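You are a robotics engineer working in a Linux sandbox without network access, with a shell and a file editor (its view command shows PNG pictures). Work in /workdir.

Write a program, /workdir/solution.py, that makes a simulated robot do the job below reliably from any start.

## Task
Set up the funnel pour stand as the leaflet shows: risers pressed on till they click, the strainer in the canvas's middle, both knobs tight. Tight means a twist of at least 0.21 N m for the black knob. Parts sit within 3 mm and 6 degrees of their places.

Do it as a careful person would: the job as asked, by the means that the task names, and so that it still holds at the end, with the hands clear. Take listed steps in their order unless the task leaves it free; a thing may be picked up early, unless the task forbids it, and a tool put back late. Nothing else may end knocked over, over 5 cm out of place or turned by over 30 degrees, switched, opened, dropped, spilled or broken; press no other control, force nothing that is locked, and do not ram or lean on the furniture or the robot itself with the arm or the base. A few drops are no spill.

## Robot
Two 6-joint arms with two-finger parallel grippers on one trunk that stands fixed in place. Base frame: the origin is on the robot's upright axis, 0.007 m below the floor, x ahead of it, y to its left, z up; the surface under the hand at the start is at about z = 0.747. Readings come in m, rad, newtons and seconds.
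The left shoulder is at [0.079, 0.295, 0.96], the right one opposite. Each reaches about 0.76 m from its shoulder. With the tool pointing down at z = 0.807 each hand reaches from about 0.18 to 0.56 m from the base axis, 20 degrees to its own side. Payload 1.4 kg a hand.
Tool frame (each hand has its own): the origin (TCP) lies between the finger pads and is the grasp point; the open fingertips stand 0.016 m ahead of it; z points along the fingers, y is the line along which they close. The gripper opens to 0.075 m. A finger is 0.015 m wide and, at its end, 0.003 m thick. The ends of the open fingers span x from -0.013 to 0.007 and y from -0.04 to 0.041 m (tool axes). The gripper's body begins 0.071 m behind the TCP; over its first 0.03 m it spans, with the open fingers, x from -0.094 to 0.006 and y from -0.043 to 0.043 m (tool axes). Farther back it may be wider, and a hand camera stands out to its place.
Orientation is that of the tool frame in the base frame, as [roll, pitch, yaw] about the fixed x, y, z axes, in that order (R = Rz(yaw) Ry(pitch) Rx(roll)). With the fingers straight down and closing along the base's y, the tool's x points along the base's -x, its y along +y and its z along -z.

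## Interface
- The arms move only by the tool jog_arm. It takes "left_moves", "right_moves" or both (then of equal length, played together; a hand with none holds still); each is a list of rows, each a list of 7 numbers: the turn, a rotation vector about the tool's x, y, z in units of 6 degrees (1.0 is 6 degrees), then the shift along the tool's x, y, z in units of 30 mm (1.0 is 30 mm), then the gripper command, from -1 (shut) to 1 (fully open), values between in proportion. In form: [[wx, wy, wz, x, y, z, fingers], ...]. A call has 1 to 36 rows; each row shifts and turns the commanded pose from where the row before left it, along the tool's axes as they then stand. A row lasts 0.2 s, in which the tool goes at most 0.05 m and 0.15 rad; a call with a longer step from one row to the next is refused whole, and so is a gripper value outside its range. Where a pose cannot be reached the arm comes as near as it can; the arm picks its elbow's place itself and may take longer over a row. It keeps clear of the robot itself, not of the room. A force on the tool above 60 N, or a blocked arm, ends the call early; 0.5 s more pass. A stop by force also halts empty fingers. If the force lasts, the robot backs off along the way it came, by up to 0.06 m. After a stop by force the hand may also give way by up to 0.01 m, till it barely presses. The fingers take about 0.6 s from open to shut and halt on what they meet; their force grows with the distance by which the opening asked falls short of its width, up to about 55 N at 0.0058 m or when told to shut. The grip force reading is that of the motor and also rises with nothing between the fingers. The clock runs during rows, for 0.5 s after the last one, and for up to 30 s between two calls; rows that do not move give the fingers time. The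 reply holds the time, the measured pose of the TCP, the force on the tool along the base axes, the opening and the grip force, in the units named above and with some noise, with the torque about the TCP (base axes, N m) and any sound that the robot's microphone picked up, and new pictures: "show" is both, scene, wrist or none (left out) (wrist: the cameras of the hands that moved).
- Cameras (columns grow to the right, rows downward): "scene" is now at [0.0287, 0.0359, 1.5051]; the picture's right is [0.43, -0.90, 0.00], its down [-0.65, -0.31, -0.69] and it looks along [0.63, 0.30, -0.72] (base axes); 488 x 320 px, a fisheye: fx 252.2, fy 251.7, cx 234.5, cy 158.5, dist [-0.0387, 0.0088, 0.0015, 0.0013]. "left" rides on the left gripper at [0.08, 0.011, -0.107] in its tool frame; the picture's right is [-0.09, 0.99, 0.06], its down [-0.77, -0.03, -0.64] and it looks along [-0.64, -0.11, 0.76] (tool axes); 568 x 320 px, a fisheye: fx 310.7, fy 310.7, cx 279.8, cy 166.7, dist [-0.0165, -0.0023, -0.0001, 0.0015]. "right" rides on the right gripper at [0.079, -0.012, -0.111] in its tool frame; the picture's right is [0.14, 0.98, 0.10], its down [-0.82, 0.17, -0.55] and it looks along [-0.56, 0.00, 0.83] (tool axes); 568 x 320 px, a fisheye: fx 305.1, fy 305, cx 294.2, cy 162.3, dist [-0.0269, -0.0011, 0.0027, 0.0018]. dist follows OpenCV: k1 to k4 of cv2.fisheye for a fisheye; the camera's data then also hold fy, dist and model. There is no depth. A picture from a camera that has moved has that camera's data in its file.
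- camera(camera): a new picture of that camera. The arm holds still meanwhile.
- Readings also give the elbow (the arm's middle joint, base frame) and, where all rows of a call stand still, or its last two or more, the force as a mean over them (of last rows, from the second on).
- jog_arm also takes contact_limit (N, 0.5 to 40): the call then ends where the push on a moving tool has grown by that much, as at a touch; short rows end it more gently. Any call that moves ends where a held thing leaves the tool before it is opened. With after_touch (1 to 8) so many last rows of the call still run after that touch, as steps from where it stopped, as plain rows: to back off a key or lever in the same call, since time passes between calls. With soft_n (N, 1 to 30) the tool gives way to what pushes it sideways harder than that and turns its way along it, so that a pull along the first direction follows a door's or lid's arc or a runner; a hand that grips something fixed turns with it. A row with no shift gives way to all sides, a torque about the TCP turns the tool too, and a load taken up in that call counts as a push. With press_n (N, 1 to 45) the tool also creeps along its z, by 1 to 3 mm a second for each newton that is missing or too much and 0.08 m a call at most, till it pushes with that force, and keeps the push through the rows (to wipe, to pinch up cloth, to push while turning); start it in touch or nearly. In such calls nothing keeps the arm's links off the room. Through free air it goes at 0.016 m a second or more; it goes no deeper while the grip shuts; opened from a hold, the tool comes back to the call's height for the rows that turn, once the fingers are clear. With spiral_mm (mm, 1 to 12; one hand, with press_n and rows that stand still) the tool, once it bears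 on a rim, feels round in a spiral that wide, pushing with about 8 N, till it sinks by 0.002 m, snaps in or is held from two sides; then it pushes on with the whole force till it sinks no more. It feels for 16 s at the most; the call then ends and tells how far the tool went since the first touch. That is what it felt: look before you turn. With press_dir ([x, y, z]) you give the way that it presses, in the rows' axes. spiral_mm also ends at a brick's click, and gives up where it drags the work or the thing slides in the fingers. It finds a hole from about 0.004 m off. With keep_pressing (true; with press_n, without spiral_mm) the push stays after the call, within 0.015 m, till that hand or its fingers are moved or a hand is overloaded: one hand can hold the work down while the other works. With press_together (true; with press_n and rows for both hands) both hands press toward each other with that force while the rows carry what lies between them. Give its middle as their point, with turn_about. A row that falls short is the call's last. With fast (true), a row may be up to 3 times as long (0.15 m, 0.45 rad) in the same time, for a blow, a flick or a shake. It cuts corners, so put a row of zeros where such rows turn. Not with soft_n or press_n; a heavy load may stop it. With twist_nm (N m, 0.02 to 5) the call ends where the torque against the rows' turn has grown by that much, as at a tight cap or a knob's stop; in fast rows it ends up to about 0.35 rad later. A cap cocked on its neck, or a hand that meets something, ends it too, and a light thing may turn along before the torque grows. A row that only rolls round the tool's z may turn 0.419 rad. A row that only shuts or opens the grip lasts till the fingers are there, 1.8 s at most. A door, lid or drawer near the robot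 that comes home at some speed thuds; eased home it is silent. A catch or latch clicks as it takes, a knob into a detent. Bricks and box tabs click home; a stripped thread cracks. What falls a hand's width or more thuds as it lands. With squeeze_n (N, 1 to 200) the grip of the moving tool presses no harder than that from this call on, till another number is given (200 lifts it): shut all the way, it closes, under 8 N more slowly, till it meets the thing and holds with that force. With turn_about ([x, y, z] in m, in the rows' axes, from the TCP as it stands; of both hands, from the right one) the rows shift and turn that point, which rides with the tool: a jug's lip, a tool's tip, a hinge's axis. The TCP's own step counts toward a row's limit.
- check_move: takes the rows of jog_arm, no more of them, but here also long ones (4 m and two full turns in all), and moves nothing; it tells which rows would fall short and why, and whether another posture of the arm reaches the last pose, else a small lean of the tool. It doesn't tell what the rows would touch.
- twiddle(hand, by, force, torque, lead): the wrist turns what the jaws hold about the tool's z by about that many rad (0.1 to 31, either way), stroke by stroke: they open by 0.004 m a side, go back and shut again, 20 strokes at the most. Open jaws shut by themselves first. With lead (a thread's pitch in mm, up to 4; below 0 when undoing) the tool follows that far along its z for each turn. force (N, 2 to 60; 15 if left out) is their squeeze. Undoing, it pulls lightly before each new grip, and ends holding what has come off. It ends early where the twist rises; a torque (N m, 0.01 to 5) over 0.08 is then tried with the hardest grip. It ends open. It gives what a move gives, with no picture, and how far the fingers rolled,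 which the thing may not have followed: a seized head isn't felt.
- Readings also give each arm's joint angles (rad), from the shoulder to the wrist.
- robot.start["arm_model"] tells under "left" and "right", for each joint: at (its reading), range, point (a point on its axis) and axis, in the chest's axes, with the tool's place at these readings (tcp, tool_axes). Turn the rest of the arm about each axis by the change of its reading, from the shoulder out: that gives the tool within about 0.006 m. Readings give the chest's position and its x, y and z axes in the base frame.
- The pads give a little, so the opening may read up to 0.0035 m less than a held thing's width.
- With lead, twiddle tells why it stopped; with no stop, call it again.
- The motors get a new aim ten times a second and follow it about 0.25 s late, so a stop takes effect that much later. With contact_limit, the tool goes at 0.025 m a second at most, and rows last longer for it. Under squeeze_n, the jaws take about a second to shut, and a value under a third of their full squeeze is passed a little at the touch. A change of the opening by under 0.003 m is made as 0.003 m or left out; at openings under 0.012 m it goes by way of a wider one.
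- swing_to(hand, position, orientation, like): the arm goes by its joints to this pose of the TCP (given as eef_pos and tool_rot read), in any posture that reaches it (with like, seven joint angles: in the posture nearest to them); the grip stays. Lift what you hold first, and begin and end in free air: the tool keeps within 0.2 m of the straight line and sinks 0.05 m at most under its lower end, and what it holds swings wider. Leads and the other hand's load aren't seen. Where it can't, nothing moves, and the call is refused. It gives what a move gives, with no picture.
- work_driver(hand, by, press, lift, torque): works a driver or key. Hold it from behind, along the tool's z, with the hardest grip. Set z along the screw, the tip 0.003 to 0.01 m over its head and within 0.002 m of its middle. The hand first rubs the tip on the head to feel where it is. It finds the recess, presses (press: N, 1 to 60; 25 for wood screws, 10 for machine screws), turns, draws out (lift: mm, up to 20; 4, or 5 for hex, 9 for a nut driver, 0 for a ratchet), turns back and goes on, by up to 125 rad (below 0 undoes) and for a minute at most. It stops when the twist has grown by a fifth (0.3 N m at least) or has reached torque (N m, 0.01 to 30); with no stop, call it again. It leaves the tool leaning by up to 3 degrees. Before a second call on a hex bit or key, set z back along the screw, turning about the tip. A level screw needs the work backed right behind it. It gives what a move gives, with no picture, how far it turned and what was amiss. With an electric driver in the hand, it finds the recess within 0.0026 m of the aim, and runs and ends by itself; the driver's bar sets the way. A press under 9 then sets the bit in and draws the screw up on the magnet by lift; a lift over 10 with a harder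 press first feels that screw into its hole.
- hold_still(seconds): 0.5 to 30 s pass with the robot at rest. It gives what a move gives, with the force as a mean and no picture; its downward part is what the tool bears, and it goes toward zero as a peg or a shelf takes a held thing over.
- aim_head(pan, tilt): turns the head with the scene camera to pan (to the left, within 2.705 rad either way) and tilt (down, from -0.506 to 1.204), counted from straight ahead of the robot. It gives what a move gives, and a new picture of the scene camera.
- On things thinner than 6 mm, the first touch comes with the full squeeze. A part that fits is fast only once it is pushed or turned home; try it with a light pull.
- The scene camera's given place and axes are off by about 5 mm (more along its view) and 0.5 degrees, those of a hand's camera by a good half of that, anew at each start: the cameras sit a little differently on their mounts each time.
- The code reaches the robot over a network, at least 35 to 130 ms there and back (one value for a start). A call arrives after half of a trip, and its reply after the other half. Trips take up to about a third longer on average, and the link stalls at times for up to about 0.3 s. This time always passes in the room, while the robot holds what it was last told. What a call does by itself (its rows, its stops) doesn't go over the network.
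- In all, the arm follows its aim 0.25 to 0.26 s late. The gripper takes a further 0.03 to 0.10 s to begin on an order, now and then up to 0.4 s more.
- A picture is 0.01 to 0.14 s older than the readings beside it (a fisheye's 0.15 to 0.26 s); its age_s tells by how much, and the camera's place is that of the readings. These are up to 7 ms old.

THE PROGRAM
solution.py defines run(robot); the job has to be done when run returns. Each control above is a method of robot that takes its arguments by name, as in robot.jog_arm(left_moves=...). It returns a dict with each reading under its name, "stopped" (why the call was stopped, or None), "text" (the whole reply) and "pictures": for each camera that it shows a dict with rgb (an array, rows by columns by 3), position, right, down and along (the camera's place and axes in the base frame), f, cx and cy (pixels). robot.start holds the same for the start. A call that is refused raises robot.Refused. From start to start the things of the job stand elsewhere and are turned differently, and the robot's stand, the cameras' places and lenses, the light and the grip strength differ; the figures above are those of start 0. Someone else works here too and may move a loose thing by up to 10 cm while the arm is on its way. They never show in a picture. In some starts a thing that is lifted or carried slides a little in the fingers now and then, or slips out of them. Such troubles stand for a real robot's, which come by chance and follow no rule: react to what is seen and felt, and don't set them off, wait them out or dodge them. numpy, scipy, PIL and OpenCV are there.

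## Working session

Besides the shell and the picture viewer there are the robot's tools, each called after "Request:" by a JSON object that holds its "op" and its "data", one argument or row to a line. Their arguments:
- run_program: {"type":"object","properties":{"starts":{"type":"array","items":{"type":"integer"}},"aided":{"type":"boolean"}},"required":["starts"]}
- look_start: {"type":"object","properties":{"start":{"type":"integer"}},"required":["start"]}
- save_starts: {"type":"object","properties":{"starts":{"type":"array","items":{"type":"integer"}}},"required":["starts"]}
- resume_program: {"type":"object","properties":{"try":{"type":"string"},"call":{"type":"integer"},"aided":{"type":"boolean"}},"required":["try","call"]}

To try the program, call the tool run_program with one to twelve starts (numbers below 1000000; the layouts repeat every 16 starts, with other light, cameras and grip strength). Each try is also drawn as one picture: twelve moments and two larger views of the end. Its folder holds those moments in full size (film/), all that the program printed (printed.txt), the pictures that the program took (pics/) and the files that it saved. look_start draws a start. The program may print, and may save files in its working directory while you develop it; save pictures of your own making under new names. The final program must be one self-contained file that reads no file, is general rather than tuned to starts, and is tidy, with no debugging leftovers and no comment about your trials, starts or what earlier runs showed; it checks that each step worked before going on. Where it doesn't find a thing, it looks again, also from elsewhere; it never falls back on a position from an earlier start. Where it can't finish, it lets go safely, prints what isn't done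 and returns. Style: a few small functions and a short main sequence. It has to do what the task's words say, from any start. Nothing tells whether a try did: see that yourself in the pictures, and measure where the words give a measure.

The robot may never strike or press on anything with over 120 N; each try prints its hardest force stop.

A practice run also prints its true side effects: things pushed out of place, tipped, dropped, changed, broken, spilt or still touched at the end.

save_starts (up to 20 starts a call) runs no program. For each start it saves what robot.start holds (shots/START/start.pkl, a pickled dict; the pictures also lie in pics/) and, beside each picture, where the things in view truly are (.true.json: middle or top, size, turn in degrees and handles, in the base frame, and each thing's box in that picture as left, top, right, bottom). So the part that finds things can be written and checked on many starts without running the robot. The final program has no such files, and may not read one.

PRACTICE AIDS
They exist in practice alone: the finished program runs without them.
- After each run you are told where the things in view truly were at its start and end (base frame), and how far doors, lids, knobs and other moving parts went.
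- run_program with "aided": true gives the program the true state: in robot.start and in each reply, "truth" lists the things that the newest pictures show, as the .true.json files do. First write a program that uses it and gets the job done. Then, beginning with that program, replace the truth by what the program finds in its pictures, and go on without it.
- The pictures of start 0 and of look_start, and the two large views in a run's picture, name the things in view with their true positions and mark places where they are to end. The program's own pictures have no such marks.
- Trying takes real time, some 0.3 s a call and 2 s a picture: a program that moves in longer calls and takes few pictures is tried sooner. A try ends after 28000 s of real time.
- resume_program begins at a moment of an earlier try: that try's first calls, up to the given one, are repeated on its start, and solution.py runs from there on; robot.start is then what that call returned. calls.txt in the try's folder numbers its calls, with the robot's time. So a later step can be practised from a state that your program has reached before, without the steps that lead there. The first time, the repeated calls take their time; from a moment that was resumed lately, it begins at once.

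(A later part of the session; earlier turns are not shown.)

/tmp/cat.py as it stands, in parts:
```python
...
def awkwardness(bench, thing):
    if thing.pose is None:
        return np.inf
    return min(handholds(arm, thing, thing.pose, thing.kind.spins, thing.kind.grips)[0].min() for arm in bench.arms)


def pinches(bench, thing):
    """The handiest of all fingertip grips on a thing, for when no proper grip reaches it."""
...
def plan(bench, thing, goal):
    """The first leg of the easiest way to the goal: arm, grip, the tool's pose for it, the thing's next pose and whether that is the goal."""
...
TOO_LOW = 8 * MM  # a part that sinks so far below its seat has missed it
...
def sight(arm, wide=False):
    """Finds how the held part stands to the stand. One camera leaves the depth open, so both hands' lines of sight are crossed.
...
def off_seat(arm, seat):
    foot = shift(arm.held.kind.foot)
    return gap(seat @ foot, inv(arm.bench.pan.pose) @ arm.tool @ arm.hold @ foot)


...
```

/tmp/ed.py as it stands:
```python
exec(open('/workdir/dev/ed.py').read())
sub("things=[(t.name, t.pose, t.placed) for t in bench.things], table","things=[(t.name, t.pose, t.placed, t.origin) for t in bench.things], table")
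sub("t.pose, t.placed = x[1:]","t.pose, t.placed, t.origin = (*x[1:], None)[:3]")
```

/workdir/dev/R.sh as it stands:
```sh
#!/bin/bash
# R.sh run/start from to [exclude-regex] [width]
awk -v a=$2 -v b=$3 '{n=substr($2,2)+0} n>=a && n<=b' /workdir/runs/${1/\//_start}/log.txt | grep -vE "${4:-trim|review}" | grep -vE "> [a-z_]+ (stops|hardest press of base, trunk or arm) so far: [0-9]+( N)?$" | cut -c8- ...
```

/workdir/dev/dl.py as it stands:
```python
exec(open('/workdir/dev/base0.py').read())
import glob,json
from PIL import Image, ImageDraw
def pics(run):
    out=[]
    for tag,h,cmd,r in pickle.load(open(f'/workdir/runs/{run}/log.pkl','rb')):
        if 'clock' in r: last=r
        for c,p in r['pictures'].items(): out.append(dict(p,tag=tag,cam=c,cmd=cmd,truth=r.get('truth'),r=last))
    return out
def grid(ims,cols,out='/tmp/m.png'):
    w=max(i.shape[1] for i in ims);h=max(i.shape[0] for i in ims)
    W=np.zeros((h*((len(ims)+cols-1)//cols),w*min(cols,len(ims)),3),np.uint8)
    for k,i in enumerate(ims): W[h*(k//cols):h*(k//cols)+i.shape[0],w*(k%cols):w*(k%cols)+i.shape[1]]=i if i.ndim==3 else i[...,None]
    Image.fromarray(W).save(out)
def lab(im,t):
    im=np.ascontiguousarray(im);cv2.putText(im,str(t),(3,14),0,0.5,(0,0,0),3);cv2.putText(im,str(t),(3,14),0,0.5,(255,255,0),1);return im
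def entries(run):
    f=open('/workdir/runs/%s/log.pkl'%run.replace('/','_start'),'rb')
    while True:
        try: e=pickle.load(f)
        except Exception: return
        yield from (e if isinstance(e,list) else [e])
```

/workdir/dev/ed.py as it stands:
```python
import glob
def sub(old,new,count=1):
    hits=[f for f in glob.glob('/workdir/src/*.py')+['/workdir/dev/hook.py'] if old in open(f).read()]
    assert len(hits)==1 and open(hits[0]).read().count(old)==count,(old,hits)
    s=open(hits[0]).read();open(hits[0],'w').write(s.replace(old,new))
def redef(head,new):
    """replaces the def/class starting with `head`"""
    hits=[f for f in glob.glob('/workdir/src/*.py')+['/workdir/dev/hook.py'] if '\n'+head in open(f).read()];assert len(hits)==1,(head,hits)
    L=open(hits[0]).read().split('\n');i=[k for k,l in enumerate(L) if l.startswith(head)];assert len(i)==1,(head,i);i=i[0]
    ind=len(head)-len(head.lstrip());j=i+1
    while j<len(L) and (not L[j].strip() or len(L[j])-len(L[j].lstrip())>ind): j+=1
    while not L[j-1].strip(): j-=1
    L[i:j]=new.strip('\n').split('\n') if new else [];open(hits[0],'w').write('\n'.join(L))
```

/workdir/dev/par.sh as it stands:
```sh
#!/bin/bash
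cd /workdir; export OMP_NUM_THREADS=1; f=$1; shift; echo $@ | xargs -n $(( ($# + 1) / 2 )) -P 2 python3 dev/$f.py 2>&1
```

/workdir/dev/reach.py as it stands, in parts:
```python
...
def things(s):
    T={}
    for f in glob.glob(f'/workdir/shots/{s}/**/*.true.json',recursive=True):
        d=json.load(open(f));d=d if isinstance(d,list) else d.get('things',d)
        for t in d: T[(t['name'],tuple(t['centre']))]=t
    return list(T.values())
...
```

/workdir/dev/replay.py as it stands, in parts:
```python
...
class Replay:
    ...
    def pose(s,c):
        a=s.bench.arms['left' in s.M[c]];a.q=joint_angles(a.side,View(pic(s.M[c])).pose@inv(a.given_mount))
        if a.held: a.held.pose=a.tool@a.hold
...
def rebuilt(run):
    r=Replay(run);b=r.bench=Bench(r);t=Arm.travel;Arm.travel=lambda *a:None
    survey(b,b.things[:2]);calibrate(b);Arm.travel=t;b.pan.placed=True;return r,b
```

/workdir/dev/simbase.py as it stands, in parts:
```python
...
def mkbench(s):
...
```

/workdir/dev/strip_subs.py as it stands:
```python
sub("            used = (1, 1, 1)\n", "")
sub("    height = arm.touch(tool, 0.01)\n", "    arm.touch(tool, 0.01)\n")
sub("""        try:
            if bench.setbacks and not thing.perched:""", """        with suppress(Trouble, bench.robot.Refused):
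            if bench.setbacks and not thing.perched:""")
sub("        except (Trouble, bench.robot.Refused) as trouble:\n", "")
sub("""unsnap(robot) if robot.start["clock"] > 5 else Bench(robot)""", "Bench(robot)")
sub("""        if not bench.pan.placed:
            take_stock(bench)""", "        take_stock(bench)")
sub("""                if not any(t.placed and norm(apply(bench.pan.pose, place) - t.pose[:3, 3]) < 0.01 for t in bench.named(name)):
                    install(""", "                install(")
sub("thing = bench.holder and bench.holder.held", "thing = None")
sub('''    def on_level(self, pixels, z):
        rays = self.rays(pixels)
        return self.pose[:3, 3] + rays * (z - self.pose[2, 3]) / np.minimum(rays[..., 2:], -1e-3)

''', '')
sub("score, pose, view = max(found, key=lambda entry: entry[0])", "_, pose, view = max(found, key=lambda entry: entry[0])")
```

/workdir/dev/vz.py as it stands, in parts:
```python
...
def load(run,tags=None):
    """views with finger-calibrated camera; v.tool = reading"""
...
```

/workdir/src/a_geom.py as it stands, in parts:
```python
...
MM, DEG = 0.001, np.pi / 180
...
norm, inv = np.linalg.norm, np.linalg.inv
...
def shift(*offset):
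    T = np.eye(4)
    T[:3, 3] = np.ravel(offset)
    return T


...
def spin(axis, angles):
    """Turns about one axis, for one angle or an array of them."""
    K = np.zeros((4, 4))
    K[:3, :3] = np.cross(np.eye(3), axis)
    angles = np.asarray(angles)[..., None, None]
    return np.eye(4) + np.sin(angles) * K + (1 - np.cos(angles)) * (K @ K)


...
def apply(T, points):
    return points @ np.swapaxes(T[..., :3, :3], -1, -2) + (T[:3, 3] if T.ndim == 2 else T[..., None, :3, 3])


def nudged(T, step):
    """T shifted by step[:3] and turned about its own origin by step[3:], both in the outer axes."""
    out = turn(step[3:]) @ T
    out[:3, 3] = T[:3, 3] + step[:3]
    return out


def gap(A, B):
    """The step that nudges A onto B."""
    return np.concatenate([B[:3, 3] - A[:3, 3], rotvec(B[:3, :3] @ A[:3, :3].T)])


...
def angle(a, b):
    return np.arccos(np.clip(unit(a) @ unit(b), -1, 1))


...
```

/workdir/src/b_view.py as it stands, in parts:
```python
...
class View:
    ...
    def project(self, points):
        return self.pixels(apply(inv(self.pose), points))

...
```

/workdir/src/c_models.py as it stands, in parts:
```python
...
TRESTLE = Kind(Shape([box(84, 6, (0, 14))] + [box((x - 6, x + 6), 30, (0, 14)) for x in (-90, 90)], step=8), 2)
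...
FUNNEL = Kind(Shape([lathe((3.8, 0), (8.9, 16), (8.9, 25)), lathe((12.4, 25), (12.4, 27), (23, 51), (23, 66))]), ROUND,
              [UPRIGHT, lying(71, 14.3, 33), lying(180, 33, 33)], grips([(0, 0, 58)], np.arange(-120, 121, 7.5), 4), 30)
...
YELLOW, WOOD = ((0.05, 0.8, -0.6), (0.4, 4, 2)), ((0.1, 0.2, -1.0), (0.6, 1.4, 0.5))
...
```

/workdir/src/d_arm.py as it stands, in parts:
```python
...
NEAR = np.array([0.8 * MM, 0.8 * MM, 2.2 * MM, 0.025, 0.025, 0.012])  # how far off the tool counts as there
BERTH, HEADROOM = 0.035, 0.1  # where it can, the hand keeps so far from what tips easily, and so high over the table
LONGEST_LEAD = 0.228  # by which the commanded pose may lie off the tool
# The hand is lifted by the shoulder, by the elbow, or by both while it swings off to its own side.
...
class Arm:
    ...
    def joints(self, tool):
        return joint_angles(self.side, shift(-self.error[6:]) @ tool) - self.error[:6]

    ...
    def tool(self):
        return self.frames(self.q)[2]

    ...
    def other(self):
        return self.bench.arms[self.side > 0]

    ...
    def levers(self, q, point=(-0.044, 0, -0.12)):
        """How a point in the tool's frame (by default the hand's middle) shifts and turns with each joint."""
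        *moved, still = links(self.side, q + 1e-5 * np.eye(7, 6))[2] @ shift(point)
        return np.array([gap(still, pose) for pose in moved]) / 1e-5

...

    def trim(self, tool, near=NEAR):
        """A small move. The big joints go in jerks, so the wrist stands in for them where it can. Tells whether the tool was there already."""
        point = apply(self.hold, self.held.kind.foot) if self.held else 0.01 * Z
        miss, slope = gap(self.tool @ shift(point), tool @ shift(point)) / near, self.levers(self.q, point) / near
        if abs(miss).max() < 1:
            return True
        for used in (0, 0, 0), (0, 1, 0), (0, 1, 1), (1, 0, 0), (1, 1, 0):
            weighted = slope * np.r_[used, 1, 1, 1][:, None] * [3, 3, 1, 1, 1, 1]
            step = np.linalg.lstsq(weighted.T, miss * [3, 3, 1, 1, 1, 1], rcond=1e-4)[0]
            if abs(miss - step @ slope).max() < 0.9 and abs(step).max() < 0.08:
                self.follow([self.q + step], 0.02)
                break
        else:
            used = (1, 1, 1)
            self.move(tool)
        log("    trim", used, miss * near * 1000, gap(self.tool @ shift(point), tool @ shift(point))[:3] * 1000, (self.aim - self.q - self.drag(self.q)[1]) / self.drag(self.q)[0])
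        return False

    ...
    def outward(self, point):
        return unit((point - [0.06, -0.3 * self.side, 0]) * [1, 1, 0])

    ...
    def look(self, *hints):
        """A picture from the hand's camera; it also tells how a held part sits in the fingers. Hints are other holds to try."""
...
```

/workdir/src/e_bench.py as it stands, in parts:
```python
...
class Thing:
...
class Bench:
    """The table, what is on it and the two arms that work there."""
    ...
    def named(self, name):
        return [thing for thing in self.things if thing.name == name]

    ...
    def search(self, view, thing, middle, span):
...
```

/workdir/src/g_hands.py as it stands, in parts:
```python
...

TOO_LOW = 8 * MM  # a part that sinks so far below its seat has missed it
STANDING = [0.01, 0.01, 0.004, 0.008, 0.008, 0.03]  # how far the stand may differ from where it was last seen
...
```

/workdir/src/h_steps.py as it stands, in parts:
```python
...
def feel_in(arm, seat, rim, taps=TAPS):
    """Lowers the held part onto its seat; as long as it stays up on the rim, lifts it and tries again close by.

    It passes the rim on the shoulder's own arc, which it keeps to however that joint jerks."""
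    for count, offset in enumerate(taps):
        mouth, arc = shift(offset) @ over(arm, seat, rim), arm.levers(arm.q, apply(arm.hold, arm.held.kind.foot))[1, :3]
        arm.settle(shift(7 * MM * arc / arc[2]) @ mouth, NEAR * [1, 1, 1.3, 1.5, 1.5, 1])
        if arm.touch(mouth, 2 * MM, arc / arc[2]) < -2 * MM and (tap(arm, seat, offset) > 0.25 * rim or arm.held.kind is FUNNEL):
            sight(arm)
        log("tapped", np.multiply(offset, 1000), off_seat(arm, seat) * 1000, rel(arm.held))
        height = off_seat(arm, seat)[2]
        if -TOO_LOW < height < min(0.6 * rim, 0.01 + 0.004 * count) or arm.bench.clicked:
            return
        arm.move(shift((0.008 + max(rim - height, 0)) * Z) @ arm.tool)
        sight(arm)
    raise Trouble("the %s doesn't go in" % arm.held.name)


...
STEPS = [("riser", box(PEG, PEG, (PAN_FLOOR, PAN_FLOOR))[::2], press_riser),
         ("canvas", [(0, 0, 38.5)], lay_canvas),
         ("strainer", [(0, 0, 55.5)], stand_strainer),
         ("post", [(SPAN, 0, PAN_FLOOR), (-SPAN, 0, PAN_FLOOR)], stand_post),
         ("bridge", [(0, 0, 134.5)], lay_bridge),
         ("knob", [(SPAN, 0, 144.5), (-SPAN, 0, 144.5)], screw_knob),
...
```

```bash
cd /workdir && cat > dev/t5.py <<'EOF'
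exec(open('/workdir/dev/replay.py').read())
np.set_printoptions(precision=1)
def rel(t): return ''
if not os.path.exists('/tmp/b138.pkl'):
    r,b=rebuilt('073/138');print(LAST[2:]);pickle.dump((b.pan.pose,b.things[0].pose,[(a.error,a.mount) for a in b.arms]),open('/tmp/b138.pkl','wb'))
P,LF,A=pickle.load(open('/tmp/b138.pkl','rb'));r=Replay('073/138');b=r.bench=Bench(r)
for a,x in zip(b.arms,A): a.error,a.mount=x;print(a.error*1000)
b.table=P[2,3];b.things[0].pose=LF;b.pan.pose=P0=nudged(P,np.array([.019,-.012,0,0,0,.017]));b.pan.placed=True
for name,places,_ in STEPS[:7]:
    for t,p in zip(b.named(name),places): t.pose,t.placed=P0@shift(np.array(p)*MM),True
arm=b.arms[0];th=arm.held=b.named('white funnel')[0];arm.width=.045;arm.hold=np.eye(4);r.pose(2177)
arm.hold=inv(min(FUNNEL.grips,key=lambda g:-(arm.tool@inv(g))[2,2]));r.at=2176
def log(*a): print('    ',*['%.2f'%x if isinstance(x,float) else x for x in a])
arm.look();seat=shift(.115*Z)
for c in 2182,2193,2204,2215,2231,2234,2246,2257:
    r.pose(c+1);r.at=c-1;print(c,'q',arm.q.round(3).tolist(),'z',arm.tool[:3,2].round(2).tolist(),'by kin',apply(inv(P0@seat),th.pose[:3,3])*1000)
    try: sight(arm,c==2182)
    except Trouble as t: print(t)
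    print('  off',off_seat(arm,seat)[:5]*1000,'pan',gap(P0,b.pan.pose)*1000)
EOF
python3 dev/t5.py
```

```text
(np.float64(0.4840617645101576), array([0.6, 0. , 0.7]))
[-10.2   5.9   5.6  23.8  -6.6  10.9   7.4  -2.   -2. ]
[ -1.3   0.5   8.2  -4.8   2.7 -48.7   2.8  -2.5   0.1]
     hold 0.51 [ 2.   0.3 -2.5 10.1 -0.9 -1.1]
2182 q [0.517, 1.087, 0.278, 1.021, 1.203, -0.41] z [0.36, 0.62, -0.7] by kin [-2.4 -7.  62.9]
     anchor 0.49 [ 1.3 -0.1 -1.4 -1.1 -3.2 -3.3]
     side 0.49 [ -0.4   4.4   0.6  -0.9 -63.8   1. ]
        cross [ -6.4 -11.7 179.2] [ 0.7 -0.2 -0.6] 0.00 
     hold 0.52 [ 1.9  0.2 -1.9 -9.8 55.5 -1.4]
     anchor 0.55 [ -2.4   3.1   3.7 -16.3  -0.2  -1.1]
        cross [  1.8 -12.7 175.5] [-0.7  0.5 -0.5] 1.05 
  off [ -0.1 -12.5  59.4  20.6 -14.8] pan [ 3.7  4.4  3.1  0.3  7.2 -3.3]
2193 q [0.515, 1.099, 0.336, 0.989, 1.209, -0.394] z [0.34, 0.6, -0.72] by kin [-1.4 -8.6 38.4]
     anchor 0.48 [-2.3 -3.8 -3.9  0.8 -2.5 -1.1]
     side 0.48 [ -0.    4.8   0.2   0.2 -59.6   0. ]
        cross [ -4.9 -14.  154.1] [ 0.7 -0.2 -0.7] 0.00 
     hold 0.53 [ 1.8  0.2 -2.6 12.6 64.3  1. ]
     anchor 0.53 [-2.5 -1.   2.8 -2.7 -3.1  1.7]
        cross [ -2.7 -13.3 152. ] [-0.7  0.5 -0.5] 0.31 
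  off [ -2.6 -14.1  37.3 -20.9  26.5] pan [ 4.4  0.3  1.3  0.3  7.2 -4.2]
2204 q [0.503, 1.155, 0.242, 1.03, 1.197, -0.404] z [0.34, 0.6, -0.72] by kin [ 3.4 -4.7 34.7]
     anchor 0.48 [-3.   0.2 -1.8  0.2 -2.3 -0.3]
     side 0.51 [  2.    1.5  -3.6  -1.3 -21.9   1.2]
        cross [  5.2 -10.7 151.5] [ 0.7 -0.2 -0.7] 0.00 
     hold 0.55 [ 0.8 -0.2 -1.3 10.8 32.1  0.6]
     anchor 0.50 [-3.8 -4.9  4.4 -5.4  3.4 -4.6]
        cross [  3.2  -7.3 147.3] [-0.7  0.5 -0.5] 0.79 
  off [  6.7 -10.6  35.2 -33.2  24.4] pan [ 3.9  4.2 -0.3  0.3  7.2 -4.4]
2215 q [0.498, 1.09, 0.354, 0.913, 1.184, -0.398] z [0.38, 0.63, -0.68] by kin [-0.4  9.8 48.3]
     anchor 0.48 [-2.5 -4.1 -0.8 -1.2 -1.7 -0.1]
     side 0.53 [ -0.6   4.4   0.9  -3.3 -81.2   3. ]
        cross [ -4.6   5.1 164.2] [ 0.7 -0.2 -0.7] 0.00 
     hold 0.50 [ 3.5  0.   0.3  3.9 26.4 12.2]
     anchor 0.54 [ -2.9  -1.1   3.5 -17.8   2.7  -6.4]
        cross [ -0.9   5.6 158. ] [-0.7  0.6 -0.5] 0.17 
  off [  0.8   4.1  44.3  99.9 -52.6] pan [ 5.1  4.5  1.   0.3  7.2 -5.1]
2231 q [0.512, 1.187, 0.24, 0.958, 1.205, -0.419] z [0.36, 0.62, -0.7] by kin [-5.4 12.8 21.1]
     anchor 0.48 [-3.8 -4.4 -2.1 -0.9 -2.4 -0.5]
     side 0.48 [  2.6   7.1  -5.3   0.2 -19.1  -0.2]
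        cross [ -6.5   1.8 139.1] [ 0.7 -0.2 -0.7] 0.00 
     hold 0.54 [ 1.7  0.3 -2.   4.6 35.9 11.9]
     anchor 0.50 [-7.  -4.8  4.6 -1.7  3.4 -4.4]
        cross [ -7.8   7.1 134.8] [-0.7  0.5 -0.5] 2.69 
  off [ -4.3   2.6  22.7  37.  -39.5] pan [ 7.5  2.4 -1.4  0.3  7.2 -5.6]
2234 q [0.511, 1.152, 0.263, 0.985, 1.203, -0.42] z [0.35, 0.61, -0.71] by kin [-2.1  3.1 30.9]
     anchor 0.48 [-6.2 -2.2  0.4 -0.2 -3.8 -0.1]
     side 0.46 [  0.7   4.1  -1.6   1.3 -17.8  -1.3]
        cross [ -4.   -2.8 147.6] [ 0.7 -0.2 -0.7] 0.00 
     hold 0.54 [  4.2  -0.5   2.3  11.1 195.9 -18.4]
     anchor 0.50 [-0.8 -2.   5.   1.  -2.2 -2. ]
        cross [ -4.5  -1.7 137.9] [-0.7  0.5 -0.6] 1.86 
  off [   0.6   -4.7   27.3 -197.1   32.3] pan [ 6.1  3.9 -1.1  0.3  7.2 -5.6]
2246 q [0.511, 1.133, 0.282, 1.011, 1.19, -0.452] z [0.33, 0.61, -0.72] by kin [ 0.8 -4.4 28. ]
     anchor 0.48 [-4.7 -3.9 -0.4 -1.4 -0.7  2.4]
     side 0.36 [  -1.9    1.3   -2.9   -0.2 -181.6   -0.3]
        cross [ -0.   -8.  147.9] [ 0.7 -0.2 -0.7] 0.00 
     hold 0.48 [  3.5   0.3  -5.2 -15.6 -52.4  13.3]
     anchor 0.51 [-5.7 -6.8  6.3  0.9  1.9  8.2]
        cross [ -1.2  -5.3 142.8] [-0.7  0.5 -0.5] 0.64 
  off [  2.2  -8.3  30.8  72.7 -41.4] pan [ 4.6  7.  -1.9  0.3  7.2 -3.6]
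2257 q [0.519, 1.128, 0.327, 1.051, 1.205, -0.48] z [0.28, 0.57, -0.77] by kin [  1.8 -18.5  11.5]
     anchor 0.48 [-3.3 -6.6  0.8  0.4  3.5 -1.4]
     side 0.48 [ -0.6   1.5  -2.4  -0.5 -69.2  -0. ]
        cross [  1.5 -22.9 129.6] [ 0.7 -0.2 -0.7] 0.00 
     hold 0.46 [  3.5  -0.3  -3.9 -14.9  68.9 -10.8]
     anchor 0.51 [-1.8  0.5  4.   5.2  0.6 15.9]
        cross [  5.4 -24.4 126.5] [-0.6  0.5 -0.6] 0.02 
  off [  4.9 -24.   11.1  -4.9  14. ] pan [ 3.6  3.3  0.6  0.3  7.2 -5.3]
```

```bash
cd /workdir && cat > dev/elb.py <<'EOF'
exec(open('/workdir/dev/vz.py').read())
import sys
for run in sys.argv[1:]:
  for d in sorted(glob.glob('/workdir/runs/%s*'%run)):
    o=[]
    for e in entries(d.split('/')[-1]):
        if e.get('held') and e['q'][2]<.62:
            if o and o[-1][0]==e['held'] and e['i']-o[-1][1]<60: o[-1][2].append(e['q'][2])
            else: o.append((e['held'],e['i'],[e['q'][2]]))
    if o: print(d[14:],int(d.split('start')[1])%16,'; '.join('%s#%d %.2f x%d'%(a[:6],b,min(c),len(c)) for a,b,c in o),flush=True)
EOF
bash dev/par.sh elb 058 066 067 072
cat > dev/t6.py <<'EOF'
exec(open('/workdir/dev/t5.py').read().split("arm=b.arms[0]")[0])
th=b.named('white funnel')[0];c0=np.array([.426,-.009,.779])
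for c in sorted(r.M):
    if c>2280 and 'scene' not in r.M[c]:
        r.at=c-1;a=b.arms['left' in r.M[c]];a.other.q=a.other.parked;v=a.look()
        s,T=b.search(v,th,c0,(.05,.05));print(c,a.name,v.project(c0),'%.2f'%s,T is not None and ((apply(T,FUNNEL.shape.centre)-c0)*1000,int(angle(T[:3,2],Z)/DEG)))
b.things.append(Thing('support',TRESTLE,WOOD));b.things[-1].pose=shift(.328,.023,b.table)@spin(Z,-93*DEG);b.top=mkbench(10).top
for p in (.426,-.009),(.4,-.2),(.5,-.25),(.4,.25),(.3,-.3):
    th.pose=shift(*p,b.table)@FUNNEL.rests[2];th.badly_held=True;print(p,awkwardness(b,th),len(pinches(b,th)),end=' ')
    try: plan(b,th,P0@shift(.115*Z));print(LAST[7:])
    except Trouble as t: print(t)
EOF
python3 dev/t6.py
```

```text
067_start100 4 white #1675 0.42 x4
058_start26 10 knob#1171 0.32 x1; white #1818 0.61 x1
067_start101 5 purple#1539 0.45 x2
058_start35 3 purple#1698 0.27 x4
067_start103 7 knob#1092 0.33 x1; purple#1696 0.31 x4; white #1830 0.60 x1; teal f#1896 0.42 x2
067_start104 8 knob#924 0.54 x2
058_start40 8 purple#1707 0.60 x1; teal f#1813 0.56 x2
067_start105 9 riser#421 0.48 x2; knob#1401 0.54 x1; purple#1886 0.26 x5; purple#1988 0.61 x1; white #2070 0.34 x3
058_start49 1 white #1817 0.59 x1
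067_start106 10 knob#1250 0.56 x1; white #1924 0.60 x2
058_start50 2 purple#1857 0.48 x3; purple#2024 0.53 x1
067_start107 11 strain#584 0.53 x1
067_start108 12 riser#179 0.61 x2; strain#595 0.34 x1; white #1722 0.58 x2
058_start55 7 riser#290 0.35 x1; purple#1789 0.31 x2; teal f#2152 0.44 x2
067_start109 13 white #1477 0.34 x2; teal f#1566 0.43 x2
058_start57 9 knob#1272 0.51 x1; white #1959 0.58 x3; teal f#2020 0.62 x1
067_start110 14 white #1494 0.36 x2
058_start59 11 strain#624 0.55 x1; white #1574 0.56 x1
067_start111 15 strain#625 0.46 x1
072_start124 12 strain#650 0.54 x1
058_start62 14 white #1342 0.51 x1
072_start125 13 white #1457 0.54 x1; teal f#1549 0.51 x1
058_start63 15 strain#651 0.36 x1
072_start126 14 white #1393 0.37 x2
072_start127 15 strain#545 0.61 x1
066_start65 1 knob#1058 0.57 x3
072_start129 1 purple#1256 0.62 x2
066_start66 2 white #1854 0.23 x3
072_start130 2 riser#313 0.46 x3
066_start67 3 purple#1399 0.59 x2
066_start68 4 white #1539 0.34 x3
072_start132 4 riser#269 0.61 x1; white #1590 0.48 x2; teal f#1667 0.38 x2
066_start69 5 purple#1506 0.47 x2
072_start133 5 purple#1417 0.47 x2; white #1545 0.59 x2
066_start70 6 riser#583 0.31 x1
072_start134 6 teal f#1783 0.49 x1
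066_start71 7 knob#1127 0.36 x1; purple#1835 0.56 x2; white #1930 0.60 x1; teal f#1997 0.52 x2
072_start135 7 knob#1135 0.58 x1; purple#1842 0.35 x3; white #1946 0.54 x1; teal f#2002 0.46 x2
066_start74 10 white #1869 0.58 x2
066_start75 11 strain#671 0.56 x1
066_start77 13 white #1430 0.56 x2; teal f#1488 0.50 x2
[-10.2   5.9   5.6  23.8  -6.6  10.9   7.4  -2.   -2. ]
[ -1.3   0.5   8.2  -4.8   2.7 -48.7   2.8  -2.5   0.1]
2282 right [410.3 244.5] 0.15 (array([41.1, 51.8, -2. ]), 0)
2286 right [54.5 56.5] 0.39 (array([ 6.5, -2.7, -1.5]), 179)
2289 right [116.9  94.1] 0.40 (array([ 5.3, -0.9, -1.4]), 179)
2292 right [110.1 -82.7] 0.09 (array([-70. , -68.3,  -1.9]), 0)
2295 right [316.4 194.8] 0.39 (array([0.3, 2.1, 0.2]), 179)
2298 right [573.8 181.4] 0.22 (array([ 5.7, 11.1, -2.1]), 0)
2301 right [ 68.3 129.4] 0.32 (array([-0.4, -2.3, -1.9]), 179)
2304 right [148.  367.4] 0.00 False
2307 right [ -6.8 -92.1] 0.00 False
2310 right [111.4 -34. ] 0.03 (array([-34.3, -15.3, -19.4]), 71)
2313 right [275.3 105.6] 0.35 (array([ 0.7,  0.7, -1.7]), 179)
2321 right [270.1  99.2] 0.36 (array([ 1. ,  0.6, -1.7]), 179)
2324 right [271.  103.1] 0.36 (array([ 2.2, -0.4, -1.8]), 179)
2332 right [275.1 101.3] 0.35 (array([ 1. ,  0.3, -1.7]), 179)
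2335 right [269.9 103.9] 0.37 (array([ 2. , -0.2, -1.8]), 179)
2338 right [279.6 104.4] 0.35 (array([ 1.6, -0.7, -1.5]), 179)
2341 right [273.4 104.3] 0.36 (array([ 1.9, -0.2, -1.8]), 179)
2349 right [272.6  99.6] 0.36 (array([ 0.8,  0.6, -1.7]), 179)
2352 right [271.2 102.8] 0.36 (array([ 2.2, -0.5, -1.9]), 179)
2360 right [269.4  95.6] 0.37 (array([-0.3, -0.3, -1.8]), 179)
2363 right [272.9 103. ] 0.36 (array([ 1.7, -0.2, -1.8]), 179)
2371 right [274.6 100.5] 0.36 (array([ 0.4, -0.1, -1.1]), 179)
2374 right [273.3 102.3] 0.36 (array([ 1.8, -0.1, -1.5]), 179)
2377 right [277.4 104.1] 0.35 (array([ 1.7, -0.5, -1.9]), 179)
2380 right [271.  104.8] 0.36 (array([ 2.2, -0.4, -1.8]), 179)
2388 right [272.4 100.7] 0.36 (array([ 0.8,  0.4, -1.5]), 179)
2391 right [270.2 103.9] 0.37 (array([ 2.1, -0.5, -1.8]), 179)
(0.426, -0.009) inf 5 no hand can bring the white funnel to its place
(0.4, -0.2) inf 5 no hand can bring the white funnel to its place
(0.5, -0.25) inf 5 no hand can bring the white funnel to its place
(0.4, 0.25) inf 5 no hand can bring the white funnel to its place
(0.3, -0.3) inf 5 no hand can bring the white funnel to its place
```

```bash
cd /workdir && for d in runs/072* runs/067*; do echo -n "${d:5:3}/${d:14}: "; grep -E " sway |DONE (purple|white|teal)" $d/log.txt | python3 -c "
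import sys,re
o=''
for l in sys.stdin:
    T=re.findall(r'TRUE \[ *(\S+) +(\S+) +(\S+?) *\]',l)
    if 'sway' in l: w=l.split('sway')[1].split();o+=' %.1f%s(%s)'%(float(w[2]),'?'*(min(float(w[0]),float(w[1]))<.32),T[0][1] if T else '')
    else: o+=' =%s |'%(T[0][1] if T else '')
print(o)"; done; awk '$1>1700{printf "%s", ($4=="camera"? " C"$1 : $4=="aim_head"? "\nHEAD"$1"("$2")" : $4=="swing_to"? "s" : ".")}' runs/073_start140/calls.txt; echo; awk '$1>50{printf "%s", ($4=="camera"? "C" : $4=="aim_head"? "\nHEAD"$1"("$2")" : $4=="swing_to"? "s" : ".")}' runs/073_start146/calls.txt | sed 's/\.\.\.\.\.\.\.\.\./9/g'
```

```text
072/124:  0.2(1.) =2. | 0.4(2.) =2. | -0.5(2.) =2. |
072/125:  -0.9(0.) =-1. | -4.1(0.) -3.5(0.) -2.9(1.) -2.0(2.) =2. | -1.7(0.) -0.7(0.) =0. |
072/126:  -1.5(-0.2) -0.5(1.) =-0.4 | 1.2(0.) 0.4(-0.2) =-1. | -2.2(-1.2) -1.1(-0.2) 1.0(1.) =-0.5 |
072/127:  0.6(1.1) =1.4 | -0.4(0.1) =1. | 0.6(0.1) =0.7 |
072/128:  1.1(1.) 0.6(1.) =1. | -1.3(0.) -1.3(0.) -1.0(0.) -1.0(0.) =1. | 2.1(3.) 0.0(1.) =0. |
072/129:  1.1(1.1) -0.6(0.1) =-0.1 | 0.5(0.1) =0.1 | 0.0(0.1) =1.3 |
072/130:  -0.7(-1.) =-2. | -2.3(-1.) -1.1(0.) -0.6(0.) =0. | -0.4(-1.) =-1. |
072/131:  0.0?(-1.) =-2. | -0.9(0.) =-1. | -0.5(-1.) =-1. |
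072/132:  -0.8(0.) =1.2 | -0.6(0.) =0. | -1.2(0.) -0.8(0.) =0.9 |
072/133:  2.5(1.) 1.3(1.) 1.5(1.) 1.1(1.) =0.7 | 2.3(2.) 1.9(1.) 1.7(1.) 1.2(1.) =1. | 3.0(2.) 2.3(1.) 1.6(1.) 1.6(0.) =0.2 |
072/134:  0.2(2.2) =1.7 | 0.8(2.2) =2.5 | 1.2(2.2) 1.3(1.2) -0.1(1.2) =1.7 |
072/135:  1.0(1.4) =-0.1 | 0.5(0.2) =0.4 | 0.3(0.2) =-0.3 |
067/100:  0.7(-1.1) =-0. | -0.7(-0.1) =-1. | -2.3(-1.1) -1.3(-0.1) -0.8(0.9) =0.7 |
067/101:  1.8(2.) 0.3(0.) =0.9 | 1.5(2.) 0.7(1.) =1.1 | 2.1(2.) 0.8(1.) =1.2 |
067/102:  1.0(1.9) 0.2(0.6) =1.5 | 3.3(2.9) 1.9(1.) 0.8(-0.3) =0.6 | -0.1(0.6) =0.4 |
067/103:  0.3(0.2) =0.9 | 1.4(1.2) 0.6(0.2) =1.4 | 0.9(1.2) =0.7 |
067/104:  0.6(1.) =1. | 0.8(1.) =1. | 2.1(1.) 1.2(0.) 1.2(0.) 0.3(0.) =0. |
067/105:  -4.5(1.) 1.1(2.) 0.4(1.) =0. | 1.4(0.) 1.3(0.) 1.3(0.) 0.2(-1.) =0. | 5.1(0.) 4.9(0.) 3.9(-1.) 3.4(-1.) =-0.1 |
067/106:  -0.5(-0.) =0.7 | 0.2(0.2) =0.2 | -1.6(-1.) -1.3(-1.) -1.4(-1.) -1.2(-1.) =-0.5 |
067/107:  2.2(3.) 1.2(2.) 0.9(2.) =2.9 | 3.4(3.) 2.0(2.) 1.6(1.) 0.5(-0.) =-0. | 0.5(1.) =1.1 |
067/108:  -0.3(0.) =1. | 2.1(2.) 0.1(1.) =1. | 3.4(2.) 2.6(1.) 1.9(0.) 1.2(0.) =-1. |
067/109:  -3.0(-3.) -1.3(-1.) -0.9(-1.) =-2. | -3.2(-2.) -2.0(-1.) -1.0(0.) =1. | -1.5(-1.) -1.3(-1.) -0.6(0.) =0. |
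067/110:  0.8(-0.2) =-0.7 | -0.7(-0.2) =0. | 0.8(-0.2) =-0.5 |
067/111:  2.8(0.) 1.8(0.) 1.8(0.) 1.8(0.) =-0.7 | -4.9(0.) -4.1(1.) -3.5(1.) -3.3(1.) =3. | -0.7(1.) =0.7 |
...........s.........s..........s.........s.........s...........s.......s.........s C1784.s C1787.s C1790.. C1793........ C1802..s.s C1808 C1809... C1813 C1814.................. C1833 C1834. C1836....s.s C1844.s C1847..s C1851.. C1854...... C1861.s.s C1866 C1867. C1869 C1870...................... C1893 C1894. C1896...... C1903....s.s C1911.s C1914.s C1917.. C1920..... C1926.s.s C1931 C1932. C1934 C1935.............. C1950 C1951. C1953... C1957......... C1967....s.s C1975.s
.s.sC.sC.sC.sC.sC.sC.sC..sC.sC.sC.sC.sC.sC.sC.sC.sC.sC.sC.sC.sC.sC.sC..C9.....C.sC9..sC.s.sC..C9...C.s.sCC...CC9....s99.....s.sC.sC..C9...C.sC9...sC.s.sC..C9...C.s.sCC...CC9.CC9.......CC99...s999..sC..s.sC..C9......C.sC9...sC.s.sC..C......C.s.sCC.CC9......s99......s.sC.sC..C......C.sC9..sC.sC..C9....C.sC9..sC.s.sC..C......C..s.sCC....CC9.CC9...s99..s.....sC.sC..C9.C.s.sCC..CC99.s.sC.s.sC..C9....C.s.sCC..CC9.....s.sC.sC..C........C.s.sCC..CC9.....s.sC.s.sC..C.......C.s.sCC..CC9.....s.sC.sC..C......C.s.sCC..CC9.....s.sC.s.sC.sC..C......C.s.sCC.CC9....CC.....CC....s.sC.sC.sC..C9..C.sC9..sC.sC..C9....C.s.sCC.......CC99s.sCC........CC999....s.sC.sC..sC.sC.sC.sC.sC.s.sC.sC.s.sC.sC..C9..C.sC9...sC.s.sC..C9....C.s.sCC........CC99.......s.sCC....CC999........s.sCC..CC999..s.sC.sC.s.sC..C9C.s.sCC..CC9..CC.CC9.....CC9CC....s.sC.sC.s.sC..C9....C.s.sCC.CC.s.......C..C9..s.....s......s9s.....s.....s........sC.s.sC..C9..C.s.sCC...CC.s.......C..C...s.......s.....s......s.......s.....s......s......s9s......s......s......s......s......s.....s......s......s......s.....s.....s.....s.....s......s.......s.....s......s.......s......s.....s9..s9s........s9s9s9s9s........s9s9s........s.sC..C....s.....s.....s.....s........s.....s......s.......s......s......s......s.....s.....s......s......s......s.....s......s.....s........s........s9s........s........s........s........s........s9s........s........s........s9s........s........sC.s.sC..C.....C..s.sCC..CC9.....CC.C....s.sC.sC.sC..C.......C.sC9..sC.s.sC..C.....C.sC9...sC.sC..C......C.s.sCC9CC9....CC.C.....C....s.sC.sC.s..sC..C.....C.s.sCC...CC9.......CC.C....s.sC.s
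```

```bash
cd /workdir && cat > dev/elb2.py <<'EOF'
exec(open('/workdir/dev/vz.py').read())
import sys,re
R=[]
for run in sys.argv[1:]:
  for d in sorted(glob.glob('/workdir/runs/%s*'%run)):
    E={e['i']:(e['held'],e['q'][2]) for e in entries(d.split('/')[-1]) if e.get('held')};n=None
    for l in open(d+'/log.txt'):
        w=l.split()
        if len(w)<3: continue
        if w[2]=='line':
            c=int(w[1][1:])
            if n is not None and c in E and c-last==n+2: R.append((*E[c],n,norm([float(x) for x in re.findall(r'-?\d+\.\d*(?:e[-+]\d+)?',l.split('line')[1])][:2])))
            n=0;last=c
        elif w[2]=='trim' and n is not None: n+=1
for lo,hi in (0,.4),(.4,.5),(.5,.6),(.6,.7),(.7,.8),(.8,1),(1,3):
    x=np.array([r[2:] for r in R if lo<=r[1]<hi and 'funnel' in r[0]]);print(lo,hi,len(x),x.mean(0).round(1),x.max(0).round(1),(x[:,0]>=9).mean().round(2))
EOF
python3 dev/elb2.py 058 066 067 072; bash dev/R.sh 066/66 1850 1900 trim 150 | head -50
```

```text
0 0.4 18 [ 7.3 12.3] [ 9.  42.3] 0.61
0.4 0.5 15 [4.7 3.9] [ 9.  19.9] 0.07
0.5 0.6 16 [2.8 1.7] [6.  4.8] 0.0
0.6 0.7 18 [3.7 1.9] [9.  7.5] 0.06
0.7 0.8 21 [2.6 1.9] [7.  5.6] 0.0
0.8 1 45 [2.6 1.6] [7.  5.9] 0.0
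1 3 55 [2.2 1.9] [9.  7.1] 0.02
#1850 watch 81 1 3.326 3.812 0.780
#1853 anchor 0.553 [1.4 -0.3 -2.1 3.9 4.2 -4.4]
#1853 side 0.503 [7.1 -2. -3.7 -0. -2.4 -0.1]
#1853 cross [4. 9.1 177.8] [0.7 -0.3 -0.6] 0.000 TRUE [5.7 9.2 176. ] tilt 1 yaw -151 ERR [-1.4 0.4 1.8]
#1854 hold 0.557 [0.5 -0.3 0.1 -7.1 24.7 -6.2]
#1854 anchor 0.442 [-3.7 3.3 2.2 8.2 5.9 4.5]
#1854 cross [2.4 6.8 175.2] [-0.6 -0.5 -0.6] 0.267 TRUE [5.7 9.2 176. ] tilt 1 yaw -151 ERR [-1.4 -0.6 1.3]
#1854 line [4.6 8.7 62.3 1.2 -11.5 16.3]
#1861 anchor 0.551 [-6.9 6.1 -1.7 4.6 4.3 0.4]
#1861 side 0.501 [7. -1.9 -3. 0.5 -7.7 0.2]
#1861 cross [-0.4 -0.1 158.6] [0.7 -0.4 -0.6] 0.000 TRUE [1. 0. 156.] tilt 1 yaw -151 ERR [-1.3 0.6 2.6]
#1862 hold 0.551 [1. -0.1 -0.9 -3.1 15.1 -6. ]
#1862 anchor 0.440 [-3.6 4. 3.4 2.9 2.7 5.9]
#1862 cross [-2.9 -2.4 155.4] [-0.6 -0.5 -0.6] 0.426 TRUE [1. 0. 156.] tilt 1 yaw -151 ERR [-1.3 0.1 2.1]
#1862 line [-0. -0.3 43.1 -11.5 -6.7 13.5]
#1880 felt [0. 0. 0.] [-0.6 -1.4 1.8 37.4 -29.7 0.4] TRUE [0.1 -2. 116. ] tilt 2 yaw -152 ERR [-1.6 -0.6 0.8]
#1881 anchor 0.572 [-7. 4. -1. 4.9 14. -1.1]
#1881 side 0.496 [6.5 -1.9 -3.4 -0.9 -15. 0.8]
#1881 cross [0.2 -0.5 116.8] [0.7 -0.3 -0.7] 0.000 TRUE [0.1 -2. 116. ] tilt 2 yaw -152 ERR [-0.2 0.9 0.8]
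#1882 hold 0.515 [0.1 0.2 0.1 -4.6 24.7 2.1]
#1882 anchor 0.471 [-2.4 3.3 0.4 3.8 11.5 -5.2]
#1882 cross [-2.5 -1.8 116.3] [-0.6 -0.5 -0.6] 0.229 TRUE [0.1 -3. 116. ] tilt 2 yaw -152 ERR [-1.8 1.7 1.8]
#1882 tapped [0. 0. 0.] [-0.7 -0.3 2.8 31.6 -30.7 2.3] TRUE [0.1 -3. 116. ] tilt 2 yaw -152 ERR [-1.8 1.7 1.8]
#1884 sway 0.520 0.520 -1.670 TRUE [0. -1. 133.] tilt 1 yaw -1 ERR [-0. 1. 1.5] TRUE [0.1 -2. 116. ] tilt 2 yaw -152 ERR [-1.7 0.9 1.5]
#1891 sway 0.516 0.513 -1.284 TRUE [0. -1. 133.] tilt 1 yaw -1 ERR [-0. 1. 1.5] TRUE [0.1 -2. 116. ] tilt 2 yaw -152 ERR [-1.8 2. 2.8]
#1895 sway 0.512 0.547 -1.536 TRUE [0. -1. 133.] tilt 1 yaw -1 ERR [-0. 1. 1.5] TRUE [0.1 -2. 116. ] tilt 2 yaw -152 ERR [-1.7 2.7 0.5]
```

```bash
cd /workdir && cat > /tmp/e.py <<'EOF'
exec(open('/workdir/dev/ed.py').read())
sub('''    def trim(self, tool, near=NEAR):''','''    def eased(self, tool, pivot):
        """The tool's pose, leant about a pivot just so far that the elbow isn't stretched."""
        leant = shift(pivot) @ spin(np.cross(self.outward(pivot), Z), np.linspace(0, 0.1, 51)) @ shift(-pivot) @ tool
        k = (self.joints(leant[:-1])[:, 2] < STRETCHED).sum()
        if k: log("    eased", k * 2)
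        return leant[(self.joints(leant[:-1])[:, 2] < STRETCHED).sum()]

    def trim(self, tool, near=NEAR):''')
sub('''        miss, slope = gap(self.tool @ shift(point), tool @ shift(point)) / near, self.levers(self.q, point) / near
''','''        tool = self.eased(tool, apply(tool, point)) if self.held else tool
        miss, slope = gap(self.tool @ shift(point), tool @ shift(point)) / near, self.levers(self.q, point) / near
''')
sub('''LONGEST_LEAD = 0.228''','''STRETCHED = 0.56  # with its elbow any straighter, the arm can't make fine moves
LONGEST_LEAD = 0.228''')
sub('''        height = off_seat(arm, seat)[2]
        if -TOO_LOW < height < min(0.6 * rim, 0.01 + 0.004 * count) or arm.bench.clicked:''',
'''        *aside, height = off_seat(arm, seat)[:3]
        if norm(aside) < TOO_WIDE and -TOO_LOW < height < min(0.6 * rim, 0.01 + 0.004 * count) or arm.bench.clicked:''')
sub('''TOO_LOW = 8 * MM  # a part that sinks so far below its seat has missed it''','''TOO_LOW, TOO_WIDE = 8 * MM, 13 * MM  # a part that sinks so far below its seat, or so far beside it, has missed it''')
EOF
python3 /tmp/e.py; echo 'sub("        k = (self.joints(leant[:-1])[:, 2] < STRETCHED).sum()\n", "")' >> dev/strip_subs.py
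python3 - <<'EOF'
import glob,re,numpy as np,collections
R=collections.defaultdict(list)
for f in sum([glob.glob('/workdir/runs/%s*/log.txt'%r) for r in('058','066','067','072')],[]):
    for l in open(f):
        if 'SNAP holding' in l: n=l.split()[-1]
        if ' tapped ' in l:
            v=[float(x) for x in re.findall(r'\[([^\]]*)\]',l)[1].split()];R[n].append((round(np.hypot(*v[:2]),1),v[2],f[14:26],l.split()[1]))
for n in R: print(n,len(R[n]),[tuple(map(str,x)) for x in sorted(R[n])[-6:]])
EOF
bash dev/R.sh 058/35 1695 1760 "trim|anchor|cross" 170 | head -50
```

```text
riser 344 [('4.2', '11.2', '058_start55/', '#338'), ('4.4', '13.8', '067_start106', '#278'), ('4.5', '12.0', '067_start103', '#343'), ('4.6', '13.5', '067_start106', '#362'), ('4.8', '13.8', '067_start106', '#300'), ('6.1', '13.1', '067_start106', '#340')]
bridge 81 [('3.8', '-7.5', '072_start130', '#1213'), ('3.8', '-1.6', '067_start107', '#867'), ('3.8', '16.5', '072_start130', '#1137'), ('4.7', '15.7', '072_start134', '#1002'), ('4.8', '15.1', '067_start102', '#1167'), ('5.2', '15.5', '072_start128', '#911')]
funnel 177 [('20.7', '79.3', '066_start64/', '#1732'), ('21.3', '3.1', '058_start50/', '#2202'), ('24.1', '34.9', '066_start64/', '#1614'), ('24.4', '28.6', '066_start64/', '#1807'), ('24.8', '25.9', '058_start50/', '#2175'), ('34.4', '14.6', '058_start50/', '#2136')]
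#1697 side 0.327 [-14.6 -18.1 -19.7 -3.3 -587.5 -4.9]
#1698 hold 0.471 [4.9 0.6 12. -10.3 360.4 -7.9]
#1698 line [19.8 1.6 67.3 153.8 -163.2 -10.4]
#1708 side 0.535 [3.9 -18.7 19.6 -1.9 180. -2. ]
#1709 hold 0.735 [0.7 0.1 0.5 0.2 -41.7 0.6]
#1709 line [-10.5 -0.3 36.2 -61.4 132.7 16.3]
#1719 side 0.229 [26.3 -15.6 24.4 -6. 745.7 -2.6]
#1720 hold 0.719 [0.2 -0. 0.2 -0.6 3.2 0.5]
#1720 line [2.9 -9.6 37.4 6.4 0.5 7.1]
#1730 side 0.238 [1.9 -6.2 -6.7 -1.8 125. -1.7]
#1731 hold 0.708 [0.1 0. 0.3 -0.5 1.9 -0.1]
#1731 line [6. -10. 45.3 52.2 40.3 0.6]
#1740 SETBACK purple funnel the purple funnel doesn't get over its place
#1749 stand 0.549 0.263 [-50.2 -1.9 2.2 -0.7 1.2 40.4] True
#1750 hold 0.670 [-0.1 -0. -0.2 4.5 -6.7 -5.6]
#1750 plan purple funnel take [0. inf] put [1. 0.] total 1.008 spot 0 arm 0 grip 33 0.000 [-0.5 -0.4 -0.8] [0.6 -0.2 -0.7] [0.4 0.1 0.9]
#1750 SNAP holding purple funnel
#1753 watch 1 0 108.000 108.000 0.518
#1756 side 0.000 [0. 0. -0. 0. 0. 0.]
#1757 hold 0.670 [-0.4 0. -0.1 3. -6. -2.9]
#1757 line [-5.3 -9.2 58.7 -10. 10.7 18.3]
#1760 side 0.000 [0. -0. -0. 0. 0. -0.]
```

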